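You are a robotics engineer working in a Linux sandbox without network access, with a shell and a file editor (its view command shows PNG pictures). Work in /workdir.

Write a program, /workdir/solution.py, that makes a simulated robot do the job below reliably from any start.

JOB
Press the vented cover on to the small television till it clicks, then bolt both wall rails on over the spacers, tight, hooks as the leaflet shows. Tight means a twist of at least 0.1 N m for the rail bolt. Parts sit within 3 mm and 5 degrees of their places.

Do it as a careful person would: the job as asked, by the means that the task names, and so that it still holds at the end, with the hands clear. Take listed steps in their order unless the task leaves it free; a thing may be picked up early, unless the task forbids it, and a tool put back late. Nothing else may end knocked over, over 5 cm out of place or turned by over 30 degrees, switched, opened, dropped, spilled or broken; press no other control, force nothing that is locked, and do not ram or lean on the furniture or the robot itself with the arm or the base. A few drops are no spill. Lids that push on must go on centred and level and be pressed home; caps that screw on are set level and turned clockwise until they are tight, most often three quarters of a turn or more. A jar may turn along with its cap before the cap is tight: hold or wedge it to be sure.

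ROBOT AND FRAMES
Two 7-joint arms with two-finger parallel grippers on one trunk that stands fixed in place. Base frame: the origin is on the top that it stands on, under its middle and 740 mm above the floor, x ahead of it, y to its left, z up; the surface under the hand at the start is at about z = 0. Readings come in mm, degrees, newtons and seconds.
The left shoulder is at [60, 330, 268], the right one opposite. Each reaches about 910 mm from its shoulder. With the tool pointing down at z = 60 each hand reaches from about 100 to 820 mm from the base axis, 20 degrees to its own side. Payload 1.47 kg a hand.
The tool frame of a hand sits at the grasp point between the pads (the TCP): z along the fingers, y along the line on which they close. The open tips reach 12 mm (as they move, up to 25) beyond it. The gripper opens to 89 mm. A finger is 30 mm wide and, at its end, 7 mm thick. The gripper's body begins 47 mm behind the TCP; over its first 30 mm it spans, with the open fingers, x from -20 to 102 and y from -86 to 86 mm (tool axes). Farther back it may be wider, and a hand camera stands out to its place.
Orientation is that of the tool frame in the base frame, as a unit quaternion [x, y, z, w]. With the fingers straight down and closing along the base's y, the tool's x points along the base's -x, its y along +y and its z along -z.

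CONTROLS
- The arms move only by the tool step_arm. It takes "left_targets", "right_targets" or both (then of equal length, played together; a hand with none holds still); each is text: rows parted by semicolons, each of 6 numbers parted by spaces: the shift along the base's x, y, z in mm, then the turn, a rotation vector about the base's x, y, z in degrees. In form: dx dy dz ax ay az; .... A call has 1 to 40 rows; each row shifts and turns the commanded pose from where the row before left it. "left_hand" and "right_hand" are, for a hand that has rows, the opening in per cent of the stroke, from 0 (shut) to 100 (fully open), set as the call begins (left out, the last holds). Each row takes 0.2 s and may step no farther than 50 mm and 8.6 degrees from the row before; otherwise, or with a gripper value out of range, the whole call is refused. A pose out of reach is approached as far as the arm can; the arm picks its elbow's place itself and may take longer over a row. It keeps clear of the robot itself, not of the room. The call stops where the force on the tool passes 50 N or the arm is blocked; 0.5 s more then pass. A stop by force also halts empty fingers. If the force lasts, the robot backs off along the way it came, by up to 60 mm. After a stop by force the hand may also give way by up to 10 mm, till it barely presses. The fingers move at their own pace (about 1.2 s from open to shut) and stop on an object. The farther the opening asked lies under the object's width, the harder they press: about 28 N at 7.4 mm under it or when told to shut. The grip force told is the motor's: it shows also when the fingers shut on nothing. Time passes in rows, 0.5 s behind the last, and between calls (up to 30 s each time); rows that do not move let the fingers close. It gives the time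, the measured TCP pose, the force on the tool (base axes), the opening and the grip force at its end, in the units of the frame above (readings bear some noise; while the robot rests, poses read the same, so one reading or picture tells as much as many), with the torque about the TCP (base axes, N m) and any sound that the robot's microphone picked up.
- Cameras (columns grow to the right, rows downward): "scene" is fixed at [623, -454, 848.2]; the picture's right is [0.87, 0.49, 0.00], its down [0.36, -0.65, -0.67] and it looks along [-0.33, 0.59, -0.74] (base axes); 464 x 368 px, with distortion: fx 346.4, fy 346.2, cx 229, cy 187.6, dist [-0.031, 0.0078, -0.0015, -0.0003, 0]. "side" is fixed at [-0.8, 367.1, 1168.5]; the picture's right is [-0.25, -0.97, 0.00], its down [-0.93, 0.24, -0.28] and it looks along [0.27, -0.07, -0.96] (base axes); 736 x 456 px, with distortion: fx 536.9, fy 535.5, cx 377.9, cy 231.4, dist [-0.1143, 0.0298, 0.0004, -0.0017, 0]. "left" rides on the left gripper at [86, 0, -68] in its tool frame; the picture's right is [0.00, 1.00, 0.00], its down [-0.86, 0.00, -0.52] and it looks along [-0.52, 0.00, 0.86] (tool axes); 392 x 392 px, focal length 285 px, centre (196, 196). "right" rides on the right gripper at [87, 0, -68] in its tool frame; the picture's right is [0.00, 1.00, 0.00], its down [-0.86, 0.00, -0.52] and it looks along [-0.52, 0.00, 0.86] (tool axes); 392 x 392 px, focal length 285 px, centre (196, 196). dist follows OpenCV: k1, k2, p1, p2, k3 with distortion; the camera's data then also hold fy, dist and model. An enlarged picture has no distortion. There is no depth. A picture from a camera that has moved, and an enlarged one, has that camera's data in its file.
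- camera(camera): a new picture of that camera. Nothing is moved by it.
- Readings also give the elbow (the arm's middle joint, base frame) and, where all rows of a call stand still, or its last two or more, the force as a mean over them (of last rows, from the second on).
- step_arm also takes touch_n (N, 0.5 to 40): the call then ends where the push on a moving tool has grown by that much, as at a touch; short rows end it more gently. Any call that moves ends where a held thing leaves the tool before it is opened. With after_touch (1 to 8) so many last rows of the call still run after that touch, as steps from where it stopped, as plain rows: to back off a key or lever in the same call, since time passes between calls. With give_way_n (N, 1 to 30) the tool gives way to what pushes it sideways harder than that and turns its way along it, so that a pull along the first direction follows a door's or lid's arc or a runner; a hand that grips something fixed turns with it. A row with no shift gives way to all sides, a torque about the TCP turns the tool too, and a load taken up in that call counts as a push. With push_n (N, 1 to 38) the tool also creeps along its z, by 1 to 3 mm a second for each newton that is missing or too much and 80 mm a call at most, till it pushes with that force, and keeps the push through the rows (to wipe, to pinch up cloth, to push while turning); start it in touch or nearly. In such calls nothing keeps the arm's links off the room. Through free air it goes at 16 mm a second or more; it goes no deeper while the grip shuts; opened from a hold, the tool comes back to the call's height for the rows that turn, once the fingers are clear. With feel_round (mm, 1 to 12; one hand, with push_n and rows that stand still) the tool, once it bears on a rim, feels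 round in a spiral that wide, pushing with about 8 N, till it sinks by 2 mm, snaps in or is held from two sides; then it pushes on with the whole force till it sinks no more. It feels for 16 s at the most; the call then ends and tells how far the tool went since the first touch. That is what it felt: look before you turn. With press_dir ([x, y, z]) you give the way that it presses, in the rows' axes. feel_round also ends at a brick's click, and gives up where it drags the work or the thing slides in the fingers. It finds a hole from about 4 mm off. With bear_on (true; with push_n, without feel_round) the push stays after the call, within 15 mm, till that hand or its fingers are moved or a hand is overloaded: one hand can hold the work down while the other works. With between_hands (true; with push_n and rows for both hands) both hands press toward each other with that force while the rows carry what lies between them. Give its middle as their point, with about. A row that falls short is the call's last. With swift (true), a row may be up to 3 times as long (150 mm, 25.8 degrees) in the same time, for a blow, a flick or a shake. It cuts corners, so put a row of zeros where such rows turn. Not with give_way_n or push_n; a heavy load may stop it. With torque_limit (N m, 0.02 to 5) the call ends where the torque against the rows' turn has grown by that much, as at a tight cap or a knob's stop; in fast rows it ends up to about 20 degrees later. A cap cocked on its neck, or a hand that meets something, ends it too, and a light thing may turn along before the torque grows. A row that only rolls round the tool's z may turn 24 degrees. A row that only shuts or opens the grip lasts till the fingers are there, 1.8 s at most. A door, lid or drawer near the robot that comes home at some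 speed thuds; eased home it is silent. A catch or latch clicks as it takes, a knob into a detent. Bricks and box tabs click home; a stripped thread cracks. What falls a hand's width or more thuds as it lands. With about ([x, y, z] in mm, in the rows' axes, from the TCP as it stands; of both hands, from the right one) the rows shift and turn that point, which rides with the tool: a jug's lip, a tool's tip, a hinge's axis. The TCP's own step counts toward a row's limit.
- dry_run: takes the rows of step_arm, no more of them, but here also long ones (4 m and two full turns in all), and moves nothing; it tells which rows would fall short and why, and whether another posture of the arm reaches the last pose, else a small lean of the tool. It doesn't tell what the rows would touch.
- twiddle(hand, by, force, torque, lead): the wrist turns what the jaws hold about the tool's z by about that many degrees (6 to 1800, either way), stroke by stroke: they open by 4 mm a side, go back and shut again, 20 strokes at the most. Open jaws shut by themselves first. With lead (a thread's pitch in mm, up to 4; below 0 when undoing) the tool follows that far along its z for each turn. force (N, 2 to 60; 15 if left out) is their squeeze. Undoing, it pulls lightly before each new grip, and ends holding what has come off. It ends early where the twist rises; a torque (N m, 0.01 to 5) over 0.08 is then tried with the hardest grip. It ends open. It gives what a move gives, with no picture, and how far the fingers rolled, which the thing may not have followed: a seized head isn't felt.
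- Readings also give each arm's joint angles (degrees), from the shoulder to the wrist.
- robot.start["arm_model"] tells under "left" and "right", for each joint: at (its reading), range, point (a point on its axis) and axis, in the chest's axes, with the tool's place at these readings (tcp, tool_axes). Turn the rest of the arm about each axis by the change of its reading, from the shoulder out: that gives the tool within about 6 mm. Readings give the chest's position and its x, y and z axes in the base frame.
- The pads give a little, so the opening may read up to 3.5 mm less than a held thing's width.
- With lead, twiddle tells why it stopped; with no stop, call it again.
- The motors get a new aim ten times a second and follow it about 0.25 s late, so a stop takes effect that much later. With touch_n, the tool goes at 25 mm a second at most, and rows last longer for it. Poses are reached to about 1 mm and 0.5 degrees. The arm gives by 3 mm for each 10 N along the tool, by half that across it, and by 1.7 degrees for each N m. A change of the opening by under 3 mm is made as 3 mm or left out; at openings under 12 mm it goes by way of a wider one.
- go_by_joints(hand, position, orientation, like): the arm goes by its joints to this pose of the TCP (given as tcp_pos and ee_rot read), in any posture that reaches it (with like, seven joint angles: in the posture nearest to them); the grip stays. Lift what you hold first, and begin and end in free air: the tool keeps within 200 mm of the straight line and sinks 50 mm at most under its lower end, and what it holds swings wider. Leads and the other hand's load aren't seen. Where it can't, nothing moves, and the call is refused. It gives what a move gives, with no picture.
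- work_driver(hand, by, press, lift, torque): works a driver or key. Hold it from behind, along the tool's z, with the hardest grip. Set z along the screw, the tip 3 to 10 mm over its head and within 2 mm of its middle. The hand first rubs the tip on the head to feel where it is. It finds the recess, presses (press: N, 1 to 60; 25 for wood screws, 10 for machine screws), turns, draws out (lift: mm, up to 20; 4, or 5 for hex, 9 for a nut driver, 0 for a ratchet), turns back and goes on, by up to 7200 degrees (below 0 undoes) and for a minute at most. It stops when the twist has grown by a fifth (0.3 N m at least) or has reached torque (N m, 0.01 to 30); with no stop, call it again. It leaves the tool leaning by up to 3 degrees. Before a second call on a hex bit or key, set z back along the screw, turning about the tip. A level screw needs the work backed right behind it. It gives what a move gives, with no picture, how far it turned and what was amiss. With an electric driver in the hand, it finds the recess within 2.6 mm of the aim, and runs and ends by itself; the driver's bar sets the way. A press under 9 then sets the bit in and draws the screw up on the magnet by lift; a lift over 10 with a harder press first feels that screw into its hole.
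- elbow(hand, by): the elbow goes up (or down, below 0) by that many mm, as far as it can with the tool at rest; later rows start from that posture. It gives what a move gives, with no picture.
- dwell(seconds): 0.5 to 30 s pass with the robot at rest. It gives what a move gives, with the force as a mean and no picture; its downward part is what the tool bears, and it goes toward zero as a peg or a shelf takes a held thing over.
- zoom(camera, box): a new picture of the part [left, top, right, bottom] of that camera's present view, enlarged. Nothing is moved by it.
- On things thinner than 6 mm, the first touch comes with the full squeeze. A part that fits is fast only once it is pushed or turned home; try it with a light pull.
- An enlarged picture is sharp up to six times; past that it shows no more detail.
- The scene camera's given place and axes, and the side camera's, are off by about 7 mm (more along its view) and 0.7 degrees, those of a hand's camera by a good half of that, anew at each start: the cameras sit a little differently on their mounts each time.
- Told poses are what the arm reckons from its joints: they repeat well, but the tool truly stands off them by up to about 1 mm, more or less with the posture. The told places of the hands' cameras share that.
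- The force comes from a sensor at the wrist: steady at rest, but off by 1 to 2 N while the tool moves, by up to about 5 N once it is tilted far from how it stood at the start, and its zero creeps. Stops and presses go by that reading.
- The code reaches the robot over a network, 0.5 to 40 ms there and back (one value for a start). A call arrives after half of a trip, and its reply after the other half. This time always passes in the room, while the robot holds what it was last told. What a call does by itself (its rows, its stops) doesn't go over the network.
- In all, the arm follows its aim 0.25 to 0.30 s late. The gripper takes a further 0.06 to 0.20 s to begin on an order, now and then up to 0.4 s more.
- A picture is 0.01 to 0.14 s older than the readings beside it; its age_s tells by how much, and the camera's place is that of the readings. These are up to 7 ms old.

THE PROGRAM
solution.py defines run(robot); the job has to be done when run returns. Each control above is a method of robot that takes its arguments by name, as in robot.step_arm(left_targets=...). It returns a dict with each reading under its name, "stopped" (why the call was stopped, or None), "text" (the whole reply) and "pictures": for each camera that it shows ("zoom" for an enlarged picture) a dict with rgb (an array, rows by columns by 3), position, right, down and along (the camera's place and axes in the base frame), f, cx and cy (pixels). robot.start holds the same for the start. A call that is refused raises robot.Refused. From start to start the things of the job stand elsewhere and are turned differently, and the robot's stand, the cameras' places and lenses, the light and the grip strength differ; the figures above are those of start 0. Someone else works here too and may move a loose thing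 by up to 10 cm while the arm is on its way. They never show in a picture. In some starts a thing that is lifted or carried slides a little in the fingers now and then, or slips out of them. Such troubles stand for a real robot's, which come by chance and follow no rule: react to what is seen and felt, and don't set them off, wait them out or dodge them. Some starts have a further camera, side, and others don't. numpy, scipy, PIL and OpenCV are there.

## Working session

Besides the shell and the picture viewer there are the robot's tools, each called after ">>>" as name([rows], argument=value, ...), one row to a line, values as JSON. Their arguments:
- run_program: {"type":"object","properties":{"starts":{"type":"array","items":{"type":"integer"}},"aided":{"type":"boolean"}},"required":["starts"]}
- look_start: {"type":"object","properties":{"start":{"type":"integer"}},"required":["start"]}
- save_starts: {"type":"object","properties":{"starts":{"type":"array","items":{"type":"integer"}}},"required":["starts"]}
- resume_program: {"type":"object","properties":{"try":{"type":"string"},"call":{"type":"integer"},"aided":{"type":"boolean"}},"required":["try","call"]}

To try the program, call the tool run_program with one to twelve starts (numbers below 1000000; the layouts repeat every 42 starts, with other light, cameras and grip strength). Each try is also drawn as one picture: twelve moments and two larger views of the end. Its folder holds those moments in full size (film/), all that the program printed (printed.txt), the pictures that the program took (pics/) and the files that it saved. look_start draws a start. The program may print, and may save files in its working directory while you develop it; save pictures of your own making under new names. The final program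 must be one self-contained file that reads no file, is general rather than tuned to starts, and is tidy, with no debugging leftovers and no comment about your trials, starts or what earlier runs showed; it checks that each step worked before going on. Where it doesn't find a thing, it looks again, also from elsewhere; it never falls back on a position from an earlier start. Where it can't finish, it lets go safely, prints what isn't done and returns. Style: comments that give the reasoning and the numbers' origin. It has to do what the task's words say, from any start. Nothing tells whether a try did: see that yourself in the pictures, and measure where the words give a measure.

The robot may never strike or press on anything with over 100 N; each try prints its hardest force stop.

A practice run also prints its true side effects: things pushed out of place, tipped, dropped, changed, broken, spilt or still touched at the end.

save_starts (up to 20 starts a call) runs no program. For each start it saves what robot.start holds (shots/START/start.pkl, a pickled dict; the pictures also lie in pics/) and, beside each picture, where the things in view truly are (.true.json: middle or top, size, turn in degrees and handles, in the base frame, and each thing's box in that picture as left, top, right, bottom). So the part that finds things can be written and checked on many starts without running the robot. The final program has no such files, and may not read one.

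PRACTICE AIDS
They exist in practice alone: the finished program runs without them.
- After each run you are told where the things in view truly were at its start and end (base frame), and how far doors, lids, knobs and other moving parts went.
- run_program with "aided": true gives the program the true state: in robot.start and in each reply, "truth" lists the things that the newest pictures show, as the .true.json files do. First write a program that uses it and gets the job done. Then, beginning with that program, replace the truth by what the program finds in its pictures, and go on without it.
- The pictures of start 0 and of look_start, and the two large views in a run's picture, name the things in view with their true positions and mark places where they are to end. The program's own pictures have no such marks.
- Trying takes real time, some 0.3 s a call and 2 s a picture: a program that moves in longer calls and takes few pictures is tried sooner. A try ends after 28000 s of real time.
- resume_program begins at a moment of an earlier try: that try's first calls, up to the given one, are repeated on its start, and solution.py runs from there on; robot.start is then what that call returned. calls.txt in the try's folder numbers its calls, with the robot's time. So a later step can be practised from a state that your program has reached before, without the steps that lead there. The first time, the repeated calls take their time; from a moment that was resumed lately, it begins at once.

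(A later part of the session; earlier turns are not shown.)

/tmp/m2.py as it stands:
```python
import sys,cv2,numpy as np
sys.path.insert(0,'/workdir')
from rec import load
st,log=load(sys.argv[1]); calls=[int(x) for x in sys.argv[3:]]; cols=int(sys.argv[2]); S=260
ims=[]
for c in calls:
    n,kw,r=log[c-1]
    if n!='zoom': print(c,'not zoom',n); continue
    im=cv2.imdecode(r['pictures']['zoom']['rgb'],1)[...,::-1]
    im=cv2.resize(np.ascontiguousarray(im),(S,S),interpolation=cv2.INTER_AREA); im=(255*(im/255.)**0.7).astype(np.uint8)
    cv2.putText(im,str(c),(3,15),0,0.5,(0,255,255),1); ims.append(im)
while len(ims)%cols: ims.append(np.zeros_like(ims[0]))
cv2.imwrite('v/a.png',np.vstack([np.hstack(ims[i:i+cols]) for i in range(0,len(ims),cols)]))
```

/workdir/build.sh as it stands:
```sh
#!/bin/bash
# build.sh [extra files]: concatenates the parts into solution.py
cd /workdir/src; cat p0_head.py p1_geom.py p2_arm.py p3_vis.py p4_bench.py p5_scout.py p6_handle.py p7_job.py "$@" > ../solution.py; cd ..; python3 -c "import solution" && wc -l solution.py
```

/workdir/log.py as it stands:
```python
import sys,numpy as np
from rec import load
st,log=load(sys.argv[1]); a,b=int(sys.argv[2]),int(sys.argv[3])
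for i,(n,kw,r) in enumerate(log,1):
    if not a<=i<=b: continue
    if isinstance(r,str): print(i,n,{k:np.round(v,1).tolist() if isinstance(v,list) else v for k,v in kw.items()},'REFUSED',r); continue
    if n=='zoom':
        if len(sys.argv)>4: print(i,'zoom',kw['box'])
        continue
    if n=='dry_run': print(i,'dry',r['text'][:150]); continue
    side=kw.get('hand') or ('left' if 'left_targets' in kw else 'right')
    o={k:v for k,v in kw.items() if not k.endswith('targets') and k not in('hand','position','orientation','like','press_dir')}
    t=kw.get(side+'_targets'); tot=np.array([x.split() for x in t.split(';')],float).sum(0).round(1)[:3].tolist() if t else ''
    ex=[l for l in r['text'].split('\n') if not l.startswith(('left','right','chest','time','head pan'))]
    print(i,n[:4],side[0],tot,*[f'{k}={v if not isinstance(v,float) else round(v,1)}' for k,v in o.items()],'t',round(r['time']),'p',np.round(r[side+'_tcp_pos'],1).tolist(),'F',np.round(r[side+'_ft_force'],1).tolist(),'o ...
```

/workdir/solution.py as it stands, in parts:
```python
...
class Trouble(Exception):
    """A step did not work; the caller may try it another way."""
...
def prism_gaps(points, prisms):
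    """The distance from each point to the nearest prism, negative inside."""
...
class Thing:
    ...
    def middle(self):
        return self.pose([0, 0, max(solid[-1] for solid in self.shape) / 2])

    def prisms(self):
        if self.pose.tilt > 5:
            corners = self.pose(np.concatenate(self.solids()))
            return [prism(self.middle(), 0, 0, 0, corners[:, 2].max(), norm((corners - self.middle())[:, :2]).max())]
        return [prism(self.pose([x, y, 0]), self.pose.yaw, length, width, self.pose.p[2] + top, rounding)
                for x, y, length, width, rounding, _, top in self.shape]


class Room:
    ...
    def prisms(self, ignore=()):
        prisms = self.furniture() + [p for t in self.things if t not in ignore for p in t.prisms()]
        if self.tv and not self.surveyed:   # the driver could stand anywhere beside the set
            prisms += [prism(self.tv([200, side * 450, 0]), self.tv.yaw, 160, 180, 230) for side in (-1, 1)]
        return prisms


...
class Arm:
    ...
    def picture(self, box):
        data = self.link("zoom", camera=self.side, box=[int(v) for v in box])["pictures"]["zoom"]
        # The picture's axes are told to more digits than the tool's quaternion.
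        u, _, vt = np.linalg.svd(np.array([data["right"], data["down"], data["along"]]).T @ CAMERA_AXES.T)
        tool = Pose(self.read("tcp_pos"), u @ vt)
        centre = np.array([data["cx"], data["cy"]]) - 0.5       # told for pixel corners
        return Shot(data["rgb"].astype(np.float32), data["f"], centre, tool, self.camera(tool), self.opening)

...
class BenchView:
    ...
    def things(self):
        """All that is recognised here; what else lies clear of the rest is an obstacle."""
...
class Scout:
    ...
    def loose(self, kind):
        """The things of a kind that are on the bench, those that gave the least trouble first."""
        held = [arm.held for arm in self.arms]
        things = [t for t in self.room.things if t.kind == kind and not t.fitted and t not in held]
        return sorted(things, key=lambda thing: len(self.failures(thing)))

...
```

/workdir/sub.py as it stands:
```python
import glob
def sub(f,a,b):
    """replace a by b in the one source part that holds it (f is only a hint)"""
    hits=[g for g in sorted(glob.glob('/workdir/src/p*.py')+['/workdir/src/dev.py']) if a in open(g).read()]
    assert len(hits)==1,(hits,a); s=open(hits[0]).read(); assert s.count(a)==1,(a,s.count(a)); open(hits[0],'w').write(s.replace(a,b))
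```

View /workdir/v/a.png

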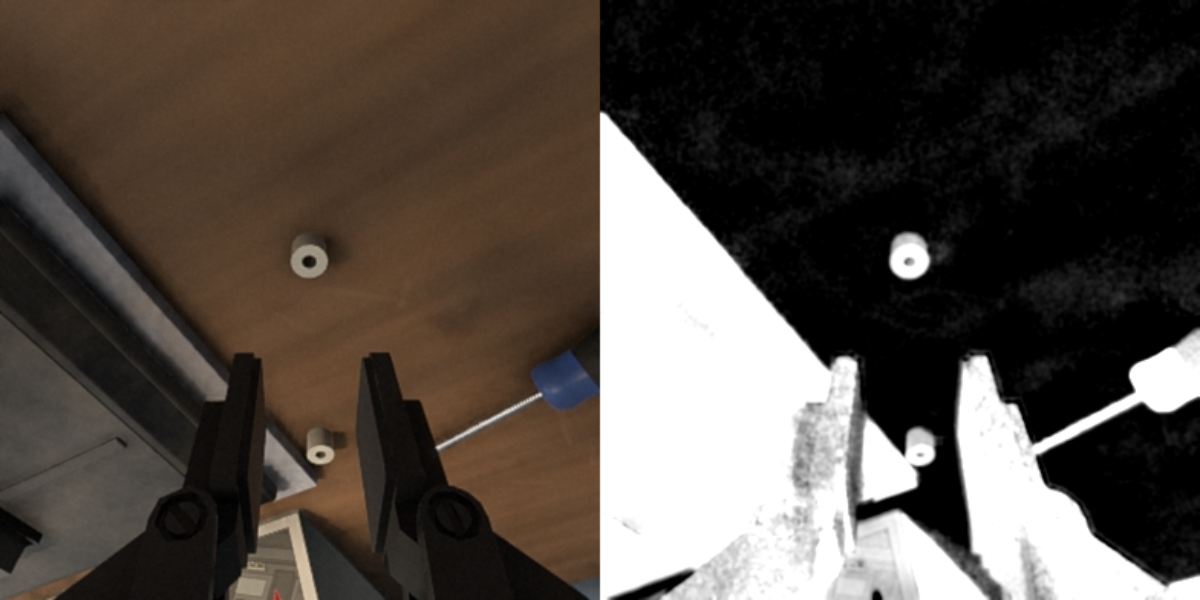

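```bash
cd /workdir && cat > /tmp/e.py <<'EOF'
from sub import sub
sub('', '''        raise Trouble(f"no hand can take a {kind}")
''', '''        # An unknown obstacle within the fingers' 40 mm may be a mere corner of the mat, cut off in
        # some picture. Forget it: a real one will show again as the hand comes near.
        for other, thing in product(self.loose("other"), self.loose(kind)):
            if other in self.room.things and prism_gaps(thing.middle(), other.prisms()) < 40:
                self.room.things.remove(other)
        raise Trouble(f"no hand can take a {kind}")
''')
EOF
PYTHONPATH=/workdir python3 /tmp/e.py && ./build.sh dev.py
```

```text
2307 solution.py
```

>>> run_program(starts=[373,383,384,385,386,387,388,389,390,391,392,393])

```text
start 373: the program ran to its end; ended at 573 s after 418 calls; force stops 0; side effects: none; picture: runs/057_start373/film.png
truly, at the start (base frame, mm): rail spacer middle [382.0, 603.0, 7.0], turned 119.0 degrees; rail spacer middle [124.0, 409.0, 7.0], turned 28.0 degrees; rail spacer middle [365.0, 526.0, 7.0], turned 167.0 degrees; rail spacer middle [480.0, 468.0, 7.0], turned -171.0 degrees; short wall rail middle [328.0, -78.0, 13.0], turned -84.0 degrees; short wall rail middle [324.0, -145.0, 13.0], turned 89.0 degrees; vented cover middle [182.0, 577.0, 19.0], turned -160.0 degrees; rail bolt middle [176.0, -153.0, 13.0], turned 21.0 degrees; rail bolt middle [166.0, -260.0, 13.0], turned 155.0 degrees; rail bolt middle [429.0, -308.0, 13.0], turned 95.0 degrees; rail bolt middle [429.0, -257.0, 13.0], turned -126.0 degrees; electric cross screwdriver middle [496.0, -159.0, 159.0], turned -97.0 degrees; cross screwdriver middle [500.0, 596.0, 15.0], turned -75.0 degrees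; small television middle [357.0, 210.0, 33.0], turned -90.0 degrees; way bar (green end pushed in: it drives in; red: o middle [491.0, -158.0, 108.0], slid to 5.0 (shut -5.0, open 5.0); leaflet middle [631.0, 210.0, 133.0], turned -90.0 degrees
truly, at the end (base frame, mm): rail spacer middle [301.0, 160.0, 62.0], turned 44.0 degrees; rail spacer middle [300.0, 260.0, 62.0], turned 13.0 degrees; rail spacer middle [401.0, 160.0, 62.0], turned 108.0 degrees; rail spacer middle [401.0, 260.0, 62.0], turned 160.0 degrees; short wall rail middle [351.0, 259.0, 82.0], turned -90.0 degrees; short wall rail middle [351.0, 159.0, 82.0], turned -90.0 degrees; vented cover middle [350.0, 210.0, 56.0], turned -90.0 degrees; rail bolt middle [300.0, 260.0, 62.0], turned 47.0 degrees
truly, parts that move: way bar (green end pushed in: it drives in; red: o slides from -5 (shut) to 5 (open) mm: 5 at the start, 5 to 5 on the way, 5 at the end; electric cross screwdriver shaft turns from 0 (shut) to 360 (open) degrees: 0 at the start, -7754 to 0 on the way, -7754 at the end
174 TROUBLE fit_spacer (3,) no hand can take a spacer
Done: the cover is on and both rails are bolted tight.
calls 418 cpu 37

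start 383: the program ran to its end; ended at 596 s after 416 calls; force stops 0; side effects: none; picture: runs/057_start383/film.png
truly, at the start (base frame, mm): rail spacer middle [387.0, 661.0, 7.0], turned -140.0 degrees; rail spacer middle [473.0, 513.0, 7.0], turned 98.0 degrees; rail spacer middle [328.0, 728.0, 7.0], turned -126.0 degrees; rail spacer middle [406.0, 504.0, 7.0], turned -6.0 degrees; short wall rail middle [63.0, -154.0, 13.0], turned 9.0 degrees; short wall rail middle [146.0, 83.0, 13.0], turned 15.0 degrees; vented cover middle [267.0, 601.0, 19.0], turned -99.0 degrees; rail bolt middle [366.0, -271.0, 13.0], turned -158.0 degrees; rail bolt middle [340.0, -165.0, 13.0], turned -49.0 degrees; rail bolt middle [274.0, -139.0, 13.0], turned -54.0 degrees; rail bolt middle [305.0, -128.0, 13.0], turned 76.0 degrees; electric cross screwdriver middle [429.0, -122.0, 159.0], turned -63.0 degrees; way bar (green end pushed in: it drives in; red: o middle [425.0, -124.0, 108.0], slid to 5.0 (shut -5.0, open 5.0); electric cross screwdriver shaft middle [430.0, -121.0, 55.0], turned to 0.0 degrees (shut 0.0, open 360.0); cross screwdriver middle [612.0, 557.0, 15.0], turned -57.0 degrees; tool block middle [430.0, -121.0, 35.0], turned -63.0 degrees
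truly, at the end (base frame, mm): rail spacer middle [401.0, 160.0, 62.0], turned 86.0 degrees; rail spacer middle [301.0, 259.0, 62.0], turned 24.0 degrees; rail spacer middle [300.0, 160.0, 62.0], turned -171.0 degrees; rail spacer middle [401.0, 260.0, 62.0], turned -36.0 degrees; short wall rail middle [350.0, 160.0, 82.0], turned -90.0 degrees; short wall rail middle [351.0, 259.0, 82.0], turned -90.0 degrees; vented cover middle [350.0, 210.0, 56.0], turned -90.0 degrees; rail bolt middle [300.0, 160.0, 62.0], turned -124.0 degrees; rail bolt middle [400.0, 160.0, 62.0], turned -126.0 degrees; rail bolt middle [400.0, 260.0, 62.0], turned -91.0 degrees; rail bolt middle [300.0, 260.0, 62.0], turned 103.0 degrees
truly, parts that move: way bar (green end pushed in: it drives in; red: o slides from -5 (shut) to 5 (open) mm: 5 at the start, 5 to 5 on the way, 5 at the end; electric cross screwdriver shaft turns from 0 (shut) to 360 (open) degrees: 0 at the start, -8685.7 to 0 on the way, -8685.7 at the end
Done: the cover is on and both rails are bolted tight.
calls 416 cpu 36

start 384: the program ran to its end; ended at 620 s after 447 calls; force stops 0; side effects: none; picture: runs/057_start384/film.png
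truly, at the start (base frame, mm): rail spacer middle [342.0, 402.0, 7.0], turned -116.0 degrees; rail spacer middle [433.0, 428.0, 7.0], turned 116.0 degrees; rail spacer middle [196.0, 388.0, 7.0], turned 175.0 degrees; rail spacer middle [127.0, 269.0, 7.0], turned -129.0 degrees; short wall rail middle [302.0, -189.0, 13.0], turned -92.0 degrees; short wall rail middle [432.0, -412.0, 13.0], turned -71.0 degrees; vented cover middle [274.0, 550.0, 19.0], turned -62.0 degrees; rail bolt middle [209.0, -399.0, 13.0], turned 138.0 degrees; rail bolt middle [397.0, -285.0, 13.0], turned -10.0 degrees; small television middle [357.0, 110.0, 33.0], turned -90.0 degrees; cross screwdriver middle [575.0, 459.0, 15.0], turned -68.0 degrees; leaflet middle [631.0, 110.0, 133.0], turned -90.0 degrees; electric cross screwdriver middle [538.0, -242.0, 159.0], turned -65.0 degrees; way bar (green end pushed in: it drives in; red: o middle [534.0, -244.0, 108.0], slid to 5.0 (shut -5.0, open 5.0); tool block middle [539.0, -242.0, 35.0], turned -65.0 degrees
truly, at the end (base frame, mm): rail spacer middle [401.0, 61.0, 62.0], turned -162.0 degrees; rail spacer middle [301.0, 60.0, 62.0], turned 100.0 degrees; rail spacer middle [300.0, 161.0, 62.0], turned 115.0 degrees; rail spacer middle [401.0, 160.0, 62.0], turned -144.0 degrees; short wall rail middle [350.0, 61.0, 82.0], turned -90.0 degrees; short wall rail middle [351.0, 161.0, 82.0], turned -90.0 degrees; vented cover middle [350.0, 111.0, 56.0], turned -90.0 degrees; rail bolt middle [300.0, 61.0, 62.0], turned 91.0 degrees; rail bolt middle [400.0, 61.0, 62.0], turned -21.0 degrees
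truly, parts that move: way bar (green end pushed in: it drives in; red: o slides from -5 (shut) to 5 (open) mm: 5 at the start, 5 to 5 on the way, 5 at the end; electric cross screwdriver shaft turns from 0 (shut) to 360 (open) degrees: -0 at the start, -8804.8 to -0 on the way, -8804.8 at the end
80 TROUBLE fit_cover () the cover has been moved
82 TROUBLE fit_cover () the cover is not where it was
207 TROUBLE fit_spacer (3,) a spacer had first to be moved to a free spot
270 TROUBLE fit_rail (0, 1) the rail slipped out of the fingers
Done: the cover is on and both rails are bolted tight.
calls 447 cpu 53

start 385: the program ran to its end; ended at 610 s after 449 calls; force stops 0; side effects: none; picture: runs/057_start385/film.png
truly, at the start (base frame, mm): rail spacer middle [307.0, 701.0, 7.0], turned -52.0 degrees; rail spacer middle [390.0, 476.0, 7.0], turned -38.0 degrees; rail spacer middle [400.0, 595.0, 7.0], turned -77.0 degrees; rail spacer middle [458.0, 568.0, 7.0], turned -77.0 degrees; short wall rail middle [306.0, -89.0, 13.0], turned -91.0 degrees; short wall rail middle [332.0, -154.0, 13.0], turned 98.0 degrees; vented cover middle [177.0, 546.0, 19.0], turned 83.0 degrees; rail bolt middle [163.0, -106.0, 13.0], turned -130.0 degrees; electric cross screwdriver middle [522.0, -131.0, 159.0], turned -60.0 degrees; way bar (green end pushed in: it drives in; red: o middle [518.0, -134.0, 108.0], slid to 5.0 (shut -5.0, open 5.0); small television middle [357.0, 210.0, 33.0], turned -90.0 degrees; cross screwdriver middle [566.0, 552.0, 15.0], turned -94.0 degrees; electric cross screwdriver shaft middle [523.0, -131.0, 55.0], turned to 0.0 degrees (shut 0.0, open 360.0); leaflet middle [631.0, 210.0, 133.0], turned -90.0 degrees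; tool block middle [523.0, -131.0, 35.0], turned -60.0 degrees
truly, at the end (base frame, mm): rail spacer middle [300.0, 159.0, 62.0], turned 172.0 degrees; rail spacer middle [400.0, 260.0, 62.0], turned -68.0 degrees; rail spacer middle [300.0, 260.0, 62.0], turned -121.0 degrees; rail spacer middle [401.0, 159.0, 62.0], turned -152.0 degrees; short wall rail middle [351.0, 159.0, 82.0], turned -90.0 degrees; short wall rail middle [350.0, 259.0, 82.0], turned -90.0 degrees; vented cover middle [350.0, 210.0, 56.0], turned -90.0 degrees; rail bolt middle [300.0, 260.0, 62.0], turned 77.0 degrees
truly, parts that move: way bar (green end pushed in: it drives in; red: o slides from -5 (shut) to 5 (open) mm: 5 at the start, 5 to 5 on the way, 5 at the end; electric cross screwdriver shaft turns from 0 (shut) to 360 (open) degrees: 0 at the start, -7747.6 to 0 on the way, -7747.6 at the end
69 TROUBLE fit_cover () the cover has been moved
202 TROUBLE fit_rail (2, 3) the rail slipped out of the fingers
365 TROUBLE fit_bolt (3,) a bolt had first to be moved to a free spot
Done: the cover is on and both rails are bolted tight.
calls 449 cpu 46

start 386: the program ran to its end; ended at 557 s after 407 calls; force stops 0; side effects: none; picture: runs/057_start386/film.png
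truly, at the start (base frame, mm): rail spacer middle [525.0, 398.0, 7.0], turned -119.0 degrees; rail spacer middle [469.0, 482.0, 7.0], turned -14.0 degrees; rail spacer middle [342.0, 379.0, 7.0], turned 114.0 degrees; rail spacer middle [372.0, 527.0, 7.0], turned 147.0 degrees; short wall rail middle [266.0, -215.0, 13.0], turned -103.0 degrees; short wall rail middle [415.0, -399.0, 13.0], turned 71.0 degrees; vented cover middle [164.0, 545.0, 19.0], turned -167.0 degrees; rail bolt middle [411.0, -176.0, 13.0], turned -26.0 degrees; rail bolt middle [419.0, -239.0, 13.0], turned 161.0 degrees; rail bolt middle [438.0, -313.0, 13.0], turned -4.0 degrees; rail bolt middle [117.0, -155.0, 13.0], turned 49.0 degrees; electric cross screwdriver middle [528.0, -199.0, 159.0], turned -119.0 degrees; cross screwdriver middle [590.0, 479.0, 15.0], turned -86.0 degrees; leaflet middle [627.0, 123.0, 133.0], turned -89.0 degrees; way bar (green end pushed in: it drives in; red: o middle [524.0, -197.0, 108.0], slid to 5.0 (shut -5.0, open 5.0); small television middle [357.0, 110.0, 33.0], turned -90.0 degrees
truly, at the end (base frame, mm): rail spacer middle [300.0, 60.0, 62.0], turned -179.0 degrees; rail spacer middle [400.0, 59.0, 62.0], turned -120.0 degrees; rail spacer middle [400.0, 160.0, 62.0], turned 70.0 degrees; rail spacer middle [301.0, 160.0, 62.0], turned 88.0 degrees; short wall rail middle [350.0, 59.0, 82.0], turned -90.0 degrees; short wall rail middle [351.0, 160.0, 82.0], turned -90.0 degrees; vented cover middle [350.0, 110.0, 56.0], turned -90.0 degrees; rail bolt middle [300.0, 160.0, 62.0], turned -41.0 degrees; rail bolt middle [400.0, 60.0, 62.0], turned 93.0 degrees; rail bolt middle [300.0, 60.0, 62.0], turned -81.0 degrees; rail bolt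 middle [400.0, 160.0, 62.0], turned -55.0 degrees; coin middle [170.0, 892.0, 209.0], turned -90.0 degrees; coin middle [120.0, 902.0, 209.0], turned -90.0 degrees
truly, parts that move: way bar (green end pushed in: it drives in; red: o slides from -5 (shut) to 5 (open) mm: 5 at the start, 5 to 5 on the way, 5 at the end; electric cross screwdriver shaft turns from 0 (shut) to 360 (open) degrees: 0 at the start, -7562.7 to 0 on the way, -7562.7 at the end
Done: the cover is on and both rails are bolted tight.
calls 407 cpu 40

start 387: the program ran to its end; ended at 571 s after 409 calls; force stops 0; side effects: none; picture: runs/057_start387/film.png
truly, at the start (base frame, mm): rail spacer middle [376.0, 497.0, 7.0], turned -127.0 degrees; rail spacer middle [484.0, 488.0, 7.0], turned 52.0 degrees; rail spacer middle [415.0, 525.0, 7.0], turned -123.0 degrees; rail spacer middle [508.0, 430.0, 7.0], turned 166.0 degrees; short wall rail middle [219.0, -482.0, 13.0], turned 60.0 degrees; short wall rail middle [279.0, -357.0, 13.0], turned 88.0 degrees; vented cover middle [229.0, 422.0, 19.0], turned -69.0 degrees; rail bolt middle [209.0, -276.0, 13.0], turned -89.0 degrees; rail bolt middle [152.0, -248.0, 13.0], turned -153.0 degrees; rail bolt middle [426.0, -410.0, 13.0], turned 131.0 degrees; rail bolt middle [403.0, -289.0, 13.0], turned -120.0 degrees; electric cross screwdriver middle [511.0, -334.0, 159.0], turned -99.0 degrees; small television middle [357.0, 10.0, 33.0], turned -90.0 degrees; leaflet middle [631.0, 10.0, 133.0], turned -90.0 degrees; way bar (green end pushed in: it drives in; red: o middle [507.0, -333.0, 108.0], slid to 5.0 (shut -5.0, open 5.0); cross screwdriver middle [621.0, 363.0, 15.0], turned -60.0 degrees
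truly, at the end (base frame, mm): rail spacer middle [300.0, 60.0, 62.0], turned 113.0 degrees; rail spacer middle [400.0, -40.0, 62.0], turned -7.0 degrees; rail spacer middle [400.0, 60.0, 62.0], turned 163.0 degrees; rail spacer middle [300.0, -40.0, 62.0], turned 91.0 degrees; short wall rail middle [349.0, -40.0, 82.0], turned -90.0 degrees; short wall rail middle [349.0, 60.0, 82.0], turned -90.0 degrees; vented cover middle [350.0, 10.0, 56.0], turned -90.0 degrees; rail bolt middle [300.0, 60.0, 62.0], turned -170.0 degrees; rail bolt middle [400.0, 60.0, 62.0], turned 56.0 degrees; rail bolt middle [300.0, -40.0, 62.0], turned -139.0 degrees; rail bolt middle [400.0, -40.0, 62.0], turned -176.0 degrees; coin middle [170.0, 792.0, 209.0], turned -90.0 degrees; coin middle [120.0, 802.0, 209.0], turned -90.0 degrees
truly, parts that move: way bar (green end pushed in: it drives in; red: o slides from -5 (shut) to 5 (open) mm: 5 at the start, 5 to 5 on the way, 5 at the end; electric cross screwdriver shaft turns from 0 (shut) to 360 (open) degrees: 0 at the start, -7661.9 to 0 on the way, -7661.9 at the end
Done: the cover is on and both rails are bolted tight.
calls 409 cpu 38

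start 388: the program ran to its end; ended at 575 s after 422 calls; force stops 0; side effects: none; picture: runs/057_start388/film.png
truly, at the start (base frame, mm): rail spacer middle [463.0, 583.0, 7.0], turned 12.0 degrees; rail spacer middle [401.0, 553.0, 7.0], turned -19.0 degrees; rail spacer middle [454.0, 484.0, 7.0], turned -145.0 degrees; rail spacer middle [336.0, 624.0, 7.0], turned -59.0 degrees; short wall rail middle [359.0, -184.0, 13.0], turned -93.0 degrees; short wall rail middle [290.0, -254.0, 13.0], turned 81.0 degrees; vented cover middle [244.0, 469.0, 19.0], turned -65.0 degrees; electric cross screwdriver middle [555.0, -205.0, 159.0], turned -106.0 degrees; way bar (green end pushed in: it drives in; red: o middle [551.0, -204.0, 108.0], slid to 5.0 (shut -5.0, open 5.0); leaflet middle [631.0, 110.0, 133.0], turned -90.0 degrees; electric cross screwdriver shaft middle [556.0, -205.0, 55.0], turned to 0.0 degrees (shut 0.0, open 360.0); small television middle [357.0, 110.0, 33.0], turned -90.0 degrees; tool block middle [556.0, -205.0, 35.0], turned -106.0 degrees; cross screwdriver middle [567.0, 467.0, 15.0], turned -74.0 degrees
truly, at the end (base frame, mm): rail spacer middle [300.0, 60.0, 62.0], turned -55.0 degrees; rail spacer middle [401.0, 160.0, 62.0], turned -47.0 degrees; rail spacer middle [400.0, 59.0, 62.0], turned 169.0 degrees; rail spacer middle [301.0, 160.0, 62.0], turned -149.0 degrees; short wall rail middle [351.0, 159.0, 82.0], turned -90.0 degrees; short wall rail middle [350.0, 59.0, 82.0], turned -90.0 degrees; vented cover middle [350.0, 110.0, 56.0], turned -90.0 degrees; coin middle [170.0, 892.0, 209.0], turned -90.0 degrees; coin middle [120.0, 902.0, 209.0], turned -90.0 degrees
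truly, parts that move: way bar (green end pushed in: it drives in; red: o slides from -5 (shut) to 5 (open) mm: 5 at the start, 5 to 5 on the way, 5 at the end; electric cross screwdriver shaft turns from 0 (shut) to 360 (open) degrees: 0 at the start, -7719.9 to 0 on the way, -7719.9 at the end
158 TROUBLE fit_spacer (2,) the spacer has been moved
Done: the cover is on and both rails are bolted tight.
calls 422 cpu 40

start 389: the program ran to its end; ended at 714 s after 526 calls; force stops 0; side effects: none; picture: runs/057_start389/film.png
truly, at the start (base frame, mm): rail spacer middle [274.0, 758.0, 7.0], turned -166.0 degrees; rail spacer middle [331.0, 729.0, 7.0], turned -108.0 degrees; rail spacer middle [398.0, 535.0, 7.0], turned -139.0 degrees; rail spacer middle [556.0, 754.0, 7.0], turned -162.0 degrees; short wall rail middle [377.0, -101.0, 13.0], turned -96.0 degrees; short wall rail middle [101.0, -98.0, 13.0], turned 1.0 degrees; vented cover middle [249.0, 555.0, 19.0], turned 177.0 degrees; rail bolt middle [103.0, -242.0, 13.0], turned 63.0 degrees; rail bolt middle [163.0, -250.0, 13.0], turned -150.0 degrees; rail bolt middle [492.0, -345.0, 13.0], turned -51.0 degrees; rail bolt middle [294.0, -157.0, 13.0], turned 68.0 degrees; electric cross screwdriver middle [581.0, -121.0, 159.0], turned -95.0 degrees; way bar (green end pushed in: it drives in; red: o middle [576.0, -121.0, 108.0], slid to 5.0 (shut -5.0, open 5.0); electric cross screwdriver shaft middle [582.0, -121.0, 55.0], turned to 0.0 degrees (shut 0.0, open 360.0); tool block middle [582.0, -122.0, 35.0], turned -95.0 degrees; leaflet middle [628.0, 193.0, 133.0], turned -91.0 degrees
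truly, at the end (base frame, mm): rail spacer middle [301.0, 259.0, 62.0], turned 87.0 degrees; rail spacer middle [400.0, 160.0, 62.0], turned 162.0 degrees; rail spacer middle [401.0, 259.0, 62.0], turned 115.0 degrees; rail spacer middle [301.0, 159.0, 62.0], turned 111.0 degrees; short wall rail middle [351.0, 159.0, 82.0], turned -90.0 degrees; short wall rail middle [350.0, 259.0, 82.0], turned -90.0 degrees; vented cover middle [351.0, 210.0, 56.0], turned -90.0 degrees
truly, parts that move: way bar (green end pushed in: it drives in; red: o slides from -5 (shut) to 5 (open) mm: 5 at the start, 5 to 5 on the way, 5 at the end; electric cross screwdriver shaft turns from 0 (shut) to 360 (open) degrees: 0 at the start, -7634 to 0 on the way, -7634 at the end
242 TROUBLE fit_rail (2, 3) the rail slipped out of the fingers
410 TROUBLE fit_bolt (3,) the hand has no room at the bolt
437 TROUBLE fit_bolt (3,) a bolt had first to be moved to a free spot
Done: the cover is on and both rails are bolted tight.
calls 526 cpu 60

start 390: the program ran to its end; ended at 593 s after 435 calls; force stops 0; side effects: none; picture: runs/057_start390/film.png
truly, at the start (base frame, mm): rail spacer middle [461.0, 411.0, 7.0], turned 1.0 degrees; rail spacer middle [448.0, 492.0, 7.0], turned 174.0 degrees; rail spacer middle [288.0, 644.0, 7.0], turned -115.0 degrees; rail spacer middle [412.0, 514.0, 7.0], turned -115.0 degrees; short wall rail middle [322.0, -173.0, 13.0], turned -88.0 degrees; short wall rail middle [300.0, -259.0, 13.0], turned 86.0 degrees; vented cover middle [293.0, 471.0, 19.0], turned -174.0 degrees; rail bolt middle [433.0, -240.0, 13.0], turned 65.0 degrees; rail bolt middle [244.0, -403.0, 13.0], turned 113.0 degrees; rail bolt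 middle [177.0, -26.0, 13.0], turned -148.0 degrees; rail bolt middle [232.0, -353.0, 13.0], turned 116.0 degrees; electric cross screwdriver middle [509.0, -221.0, 159.0], turned -95.0 degrees; way bar (green end pushed in: it drives in; red: o middle [504.0, -220.0, 108.0], slid to 5.0 (shut -5.0, open 5.0); leaflet middle [631.0, 110.0, 133.0], turned -90.0 degrees; cross screwdriver middle [534.0, 494.0, 15.0], turned -83.0 degrees; small television middle [357.0, 110.0, 33.0], turned -90.0 degrees
truly, at the end (base frame, mm): rail spacer middle [300.0, 161.0, 62.0], turned -59.0 degrees; rail spacer middle [300.0, 60.0, 62.0], turned 84.0 degrees; rail spacer middle [400.0, 160.0, 62.0], turned -173.0 degrees; rail spacer middle [401.0, 60.0, 62.0], turned 170.0 degrees; short wall rail middle [350.0, 60.0, 82.0], turned -90.0 degrees; short wall rail middle [350.0, 160.0, 82.0], turned -91.0 degrees; vented cover middle [350.0, 111.0, 56.0], turned -90.0 degrees; rail bolt middle [300.0, 161.0, 62.0], turned -10.0 degrees; rail bolt middle [300.0, 61.0, 62.0], turned 51.0 degrees; rail bolt middle [400.0, 161.0, 62.0], turned -164.0 degrees; rail bolt middle [400.0, 61.0, 62.0], turned 65.0 degrees
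truly, parts that move: way bar (green end pushed in: it drives in; red: o slides from -5 (shut) to 5 (open) mm: 5 at the start, 5 to 5 on the way, 5 at the end; electric cross screwdriver shaft turns from 0 (shut) to 360 (open) degrees: 0 at the start, -7581.4 to 0 on the way, -7581.4 at the end
67 TROUBLE fit_cover () the cover has been moved
83 TROUBLE fit_cover () the left arm was stopped: stopped (left hand): the held thing left the tool; the commanded pose is now the measured one
Done: the cover is on and both rails are bolted tight.
calls 435 cpu 43

start 391: the program ran to its end; ended at 587 s after 431 calls; force stops 0; side effects: none; picture: runs/057_start391/film.png
truly, at the start (base frame, mm): rail spacer middle [435.0, 286.0, 7.0], turned -32.0 degrees; rail spacer middle [181.0, 79.0, 7.0], turned 59.0 degrees; rail spacer middle [415.0, 94.0, 7.0], turned 151.0 degrees; rail spacer middle [301.0, 88.0, 7.0], turned 1.0 degrees; short wall rail middle [332.0, -477.0, 13.0], turned -89.0 degrees; short wall rail middle [80.0, -507.0, 13.0], turned -167.0 degrees; vented cover middle [280.0, 246.0, 19.0], turned -128.0 degrees; rail bolt middle [427.0, -528.0, 13.0], turned 42.0 degrees; rail bolt middle [479.0, -484.0, 13.0], turned -119.0 degrees; rail bolt middle [481.0, -565.0, 13.0], turned -53.0 degrees; rail bolt middle [470.0, -605.0, 13.0], turned -139.0 degrees; electric cross screwdriver middle [555.0, -490.0, 159.0], turned -75.0 degrees; way bar (green end pushed in: it drives in; red: o middle [551.0, -492.0, 108.0], slid to 5.0 (shut -5.0, open 5.0); electric cross screwdriver shaft middle [556.0, -490.0, 55.0], turned to 0.0 degrees (shut 0.0, open 360.0); leaflet middle [631.0, -190.0, 133.0], turned -90.0 degrees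; tool block middle [556.0, -490.0, 35.0], turned -75.0 degrees
truly, at the end (base frame, mm): rail spacer middle [400.0, -240.0, 62.0], turned -130.0 degrees; rail spacer middle [400.0, -140.0, 62.0], turned 14.0 degrees; rail spacer middle [300.0, -239.0, 62.0], turned 61.0 degrees; rail spacer middle [300.0, -140.0, 62.0], turned -14.0 degrees; short wall rail middle [350.0, -240.0, 82.0], turned -90.0 degrees; short wall rail middle [350.0, -140.0, 82.0], turned -90.0 degrees; vented cover middle [350.0, -190.0, 56.0], turned -90.0 degrees; rail bolt middle [300.0, -240.0, 62.0], turned -153.0 degrees
truly, parts that move: way bar (green end pushed in: it drives in; red: o slides from -5 (shut) to 5 (open) mm: 5 at the start, 5 to 5 on the way, 5 at the end; electric cross screwdriver shaft turns from 0 (shut) to 360 (open) degrees: 0 at the start, -7671.5 to 0 on the way, -7671.5 at the end
212 TROUBLE fit_rail (2, 3) the rail slipped out of the fingers
Done: the cover is on and both rails are bolted tight.
calls 431 cpu 53

start 392: the program ran to its end; ended at 524 s after 382 calls; force stops 0; side effects: none; picture: runs/057_start392/film.png
truly, at the start (base frame, mm): rail spacer middle [431.0, 581.0, 7.0], turned -37.0 degrees; rail spacer middle [424.0, 435.0, 7.0], turned 98.0 degrees; rail spacer middle [456.0, 673.0, 7.0], turned 22.0 degrees; rail spacer middle [60.0, 224.0, 7.0], turned -85.0 degrees; short wall rail middle [310.0, -187.0, 13.0], turned -91.0 degrees; short wall rail middle [385.0, -361.0, 13.0], turned 106.0 degrees; vented cover middle [210.0, 524.0, 19.0], turned -107.0 degrees; rail bolt middle [109.0, -125.0, 13.0], turned 136.0 degrees; rail bolt middle [281.0, -250.0, 13.0], turned -112.0 degrees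; rail bolt middle [158.0, -265.0, 13.0], turned 170.0 degrees; rail bolt middle [187.0, -270.0, 13.0], turned -61.0 degrees; electric cross screwdriver middle [468.0, -214.0, 159.0], turned -85.0 degrees; leaflet middle [581.0, 110.0, 133.0], turned -90.0 degrees; way bar (green end pushed in: it drives in; red: o middle [463.0, -214.0, 108.0], slid to 5.0 (shut -5.0, open 5.0); electric cross screwdriver shaft middle [468.0, -214.0, 55.0], turned to 0.0 degrees (shut 0.0, open 360.0); cross screwdriver middle [538.0, 463.0, 15.0], turned -100.0 degrees
truly, at the end (base frame, mm): rail spacer middle [350.0, 60.0, 62.0], turned -128.0 degrees; rail spacer middle [250.0, 159.0, 62.0], turned 68.0 degrees; rail spacer middle [250.0, 59.0, 62.0], turned -82.0 degrees; rail spacer middle [350.0, 160.0, 62.0], turned -25.0 degrees; short wall rail middle [301.0, 60.0, 82.0], turned -90.0 degrees; short wall rail middle [299.0, 159.0, 82.0], turned -90.0 degrees; vented cover middle [300.0, 110.0, 56.0], turned -90.0 degrees; rail bolt middle [350.0, 160.0, 62.0], turned 18.0 degrees; rail bolt middle [250.0, 60.0, 62.0], turned -178.0 degrees; rail bolt middle [250.0, 160.0, 62.0], turned 116.0 degrees; rail bolt middle [350.0, 60.0, 62.0], turned -109.0 degrees
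truly, parts that move: way bar (green end pushed in: it drives in; red: o slides from -5 (shut) to 5 (open) mm: 5 at the start, 5 to 5 on the way, 5 at the end; electric cross screwdriver shaft turns from 0 (shut) to 360 (open) degrees: 0 at the start, -7640 to 0 on the way, -7640 at the end
Done: the cover is on and both rails are bolted tight.
calls 382 cpu 34

start 393: the program ran to its end; ended at 614 s after 442 calls; force stops 0; side effects: none; picture: runs/057_start393/film.png
truly, at the start (base frame, mm): rail spacer middle [526.0, 466.0, 7.0], turned -74.0 degrees; rail spacer middle [366.0, 309.0, 7.0], turned -84.0 degrees; rail spacer middle [467.0, 433.0, 7.0], turned 22.0 degrees; rail spacer middle [531.0, 369.0, 7.0], turned 24.0 degrees; short wall rail middle [191.0, -223.0, 13.0], turned 84.0 degrees; short wall rail middle [321.0, -292.0, 13.0], turned 91.0 degrees; vented cover middle [310.0, 420.0, 19.0], turned -87.0 degrees; rail bolt middle [184.0, -448.0, 13.0], turned 164.0 degrees; rail bolt middle [431.0, -435.0, 13.0], turned 70.0 degrees; rail bolt middle [488.0, -376.0, 13.0], turned 17.0 degrees; rail bolt middle [176.0, -329.0, 13.0], turned -154.0 degrees; electric cross screwdriver middle [506.0, -269.0, 159.0], turned -57.0 degrees; way bar (green end pushed in: it drives in; red: o middle [502.0, -271.0, 108.0], slid to 5.0 (shut -5.0, open 5.0); electric cross screwdriver shaft middle [506.0, -269.0, 55.0], turned to 0.0 degrees (shut 0.0, open 360.0); tool block middle [507.0, -268.0, 35.0], turned -57.0 degrees; leaflet middle [631.0, 43.0, 133.0], turned -90.0 degrees
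truly, at the end (base frame, mm): rail spacer middle [398.0, 10.0, 62.0], turned -134.0 degrees; rail spacer middle [399.0, 110.0, 62.0], turned -144.0 degrees; rail spacer middle [299.0, 110.0, 62.0], turned 7.0 degrees; rail spacer middle [298.0, 11.0, 62.0], turned -76.0 degrees; short wall rail middle [350.0, 10.0, 82.0], turned -91.0 degrees; short wall rail middle [349.0, 110.0, 82.0], turned -91.0 degrees; vented cover middle [349.0, 61.0, 56.0], turned -90.0 degrees; rail bolt middle [299.0, 111.0, 62.0], turned 122.0 degrees; rail bolt middle [298.0, 11.0, 62.0], turned 138.0 degrees; rail bolt middle [398.0, 10.0, 62.0], turned 61.0 degrees; rail bolt middle [399.0, 110.0, 62.0], turned 114.0 degrees
truly, parts that move: way bar (green end pushed in: it drives in; red: o slides from -5 (shut) to 5 (open) mm: 5 at the start, 5 to 5 on the way, 5 at the end; electric cross screwdriver shaft turns from 0 (shut) to 360 (open) degrees: 0 at the start, -7662.9 to 0 on the way, -7662.9 at the end
117 TROUBLE fit_spacer (0,) the spacer does not sit in its well
Done: the cover is on and both rails are bolted tight.
calls 442 cpu 38
```

```bash
cd /workdir && sed -n '/^9[0-9] cover/,/^14[0-9]/p' runs/057_start393/notes.txt | cut -c1-130 | head -44; python3 log.py runs/057_start393 106 118 | cut -c1-200; for d in runs/057*; do echo -n "${d:14} "; grep ' drive ' $d/notes.txt | awk '{printf "%s/%s ", $4, ($0 ~ /twist has grown/ ? "T":"-")}'; echo -n "| "; done
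```

```text
106 go_b l  t 130 p [531.1, 368.4, 171.6] F [0.1, -0.1, 0.3] o 16.0
107 go_b l  t 133 p [300.7, 10.7, 135.8] F [-0.1, 0.0, 0.1] o 16.0
110 step l [0.0, 0.1, -38.0] t 135 p [299.9, 10.7, 97.5] F [-0.1, 0.0, -0.1] o 16.0
111 step l [0.0, 0.0, -13.8] touch_n=3 t 138 p [300.0, 10.1, 88.7] F [0.0, -0.1, -0.1] o 16.0 stopped in row 11 (left hand): the force on the tool changed by as much as was asked; the commanded pose n
112 step l [0.0, 0.0, 0.0] push_n=6 feel_round=3 t 155 p [297.5, 11.0, 85.0] F [1.1, -2.0, 2.0] o 16.0 the left tool went since the first touch: [-2.7, 1.1, 0.1]
113 step l [0.0, 0.0, 0.0] left_hand=29.3 t 156 p [296.8, 12.2, 85.1] F [-0.3, -1.4, 3.3] o 25.6
114 step l [0.0, 0.0, 40.0] t 158 p [297.7, 12.4, 124.2] F [0.1, 0.1, 0.1] o 26.0
116 step l [-0.2, -1.4, -39.2] touch_n=7 t 160 p [297.5, 11.6, 85.1] F [-0.2, 0.4, 1.0] o 26.0
117 step l [0.0, 0.0, 0.0] left_hand=0.0 t 161 p [297.7, 11.6, 85.3] F [0.6, -0.1, 0.6] o 16.0
118 step l [0.0, 0.0, 8.0] t 163 p [297.2, 10.7, 92.7] F [0.2, -0.3, 0.1] o 16.0
373 3.0/T 3.3/T 3.0/T 3.3/T | 383 3.4/T 3.5/T 3.5/T 3.6/T | 384 3.3/T 3.4/T 3.3/T 3.2/T | 385 3.1/T 3.4/T 3.4/T 3.4/T | 386 3.0/T 3.1/T 3.0/T 3.0/T | 387 3.0/T 3.3/T 3.4/T 3.4/T | 388 4.1/T 4.3/T 1.0/T 1.1/T | 389 3.2/T 3.0/T 3.0/T 3.3/T | 390 3.0/T 3.2/T 3.2/T 3.1/T | 391 3.3/T 3.5/T 3.7/T 3.6/T | 392 3.2/T 3.3/T 3.3/T 3.3/T | 393 3.4/T 3.4/T 3.4/T 3.4/T | 
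```

```bash
cd /workdir && awk '$1>=84 && $1<=150' runs/057_start393/notes.txt | cut -c1-130; grep -E 'drive|in hand driver' runs/057_start388/notes.txt | cut -c1-100; python3 /tmp/m2.py runs/057_start393 5 103 105 108 109 115
```

```text
84 cover touch 3.0
86 cover -0.6 True [-11.3   9.8  28.8]
92 bore 1.0 1.0
92 measure spacer 1.0 [0.7 0.1 0. ]
95 bore 1.0 1.0
95 measure spacer 1.0 [-0.2 -0.2  0. ]
102 grip spacer left 16.0 [ 0.6 -0.4  0.8] 0
103 in hand spacer 0 [ 0.1 -0.   0. ] 0.0 0.83
105 in hand spacer 1 [-0. -0.  0.] 0.3 0.81
108 in hand spacer 1 [-0.  -0.1  0. ] 0.4 0.83
109   ring 1.0 0.32
109 mark 0 boss [0.  0.1]
111 spacer touch 3.5
112 spacer felt -0.2
115   ring 1.0 0.91
115 mark 0 spacer [-2.4  1.2]
117 TROUBLE fit_spacer (0,) the spacer does not sit in its well
130   ring 1.0 1.35
130 mark 0 boss [-0.8 -0. ]
131   ring 1.0 1.13
131 mark 1 boss [-0.8 -0.3]
132   ring 1.0 1.21
132 mark 2 boss [-0.6  0.1]
133   ring 1.0 0.76
133 mark 3 boss [-0.5 -0.2]
133 again 4 [-1.8  1.7  0. ] -0.0
140 in hand spacer 1 [-0.  -0.1  0.1] 0.5 0.87
141   ring 1.0 0.33
141 mark 0 boss [ 0.8 -0.4]
143 spacer touch 0.1
146   ring 1.0 0.93
146 mark 0 spacer [ 1.  -0.4]
150 bore 1.0 1.0
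150 measure spacer 1.0 [-0.3  0.1  0. ]
51 survey left [492. 584. 425.] {'cover': 1, 'spacer': 4, 'rail': 0, 'bolt': 0, 'driver': 0, 'bolt b
57 survey left [ 266. -135.  436.] {'cover': 1, 'spacer': 4, 'rail': 2, 'bolt': 4, 'driver': 0, 'bol
63 survey left [215. 299. 425.] {'cover': 1, 'spacer': 4, 'rail': 2, 'bolt': 4, 'driver': 0, 'bolt b
69 survey left [ 381. -275.  437.] {'cover': 1, 'spacer': 4, 'rail': 2, 'bolt': 4, 'driver': 1, 'bol
369 measure driver 1 [-0.8  0.9  0. ]
372 measure driver 1 [-0.2  0.   0. ]
375 grip driver right 41.9 [ 0.  -0.  -0.1] 0
376 in hand driver 0 [-0.5 -0.   0. ] 0.0 1.0
378 in hand driver 1 [ 0.   0.  -0.2] 0.0 1.0
380 in hand driver 1 [ 0.  -0.  -6.7] 0.0 1.0
383 drive 0.0 4.1 [-0.7  0.4] [ 0.18 -0.09  0.11] ['heard: click', 'stopped: the twist has grown']
386 in hand driver 1 [-0.   0.   0.3] 0.0 1.0
388 in hand driver 1 [ 0.  -0.   0.4] 0.0 1.0
392 drive 0.0 4.3 [-0.7  0.6] [ 0.13 -0.03  0.1 ] ['heard: click', 'stopped: the twist has grown']
395 in hand driver 1 [0.  0.  0.7] 0.0 1.0
397 in hand driver 1 [0.  0.  0.8] 0.0 1.0
401 drive 0.0 1.0 [-0.1  0.8] [0.17 0.   0.1 ] ['heard: click', 'stopped: the twist has grown']
404 in hand driver 1 [ 0.   0.  -1.7] 0.0 1.0
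406 in hand driver 1 [ 0.   0.  -1.6] 0.0 1.0
409 drive 0.0 1.1 [-0.6  1.6] [ 0.19 -0.01  0.1 ] ['heard: click', 'stopped: the twist has grown']
412 in hand driver 1 [ 0.   0.  -1.5] 0.0 1.0
414 in hand driver 1 [ 0.  -0.  -1.8] 0.0 1.0
```

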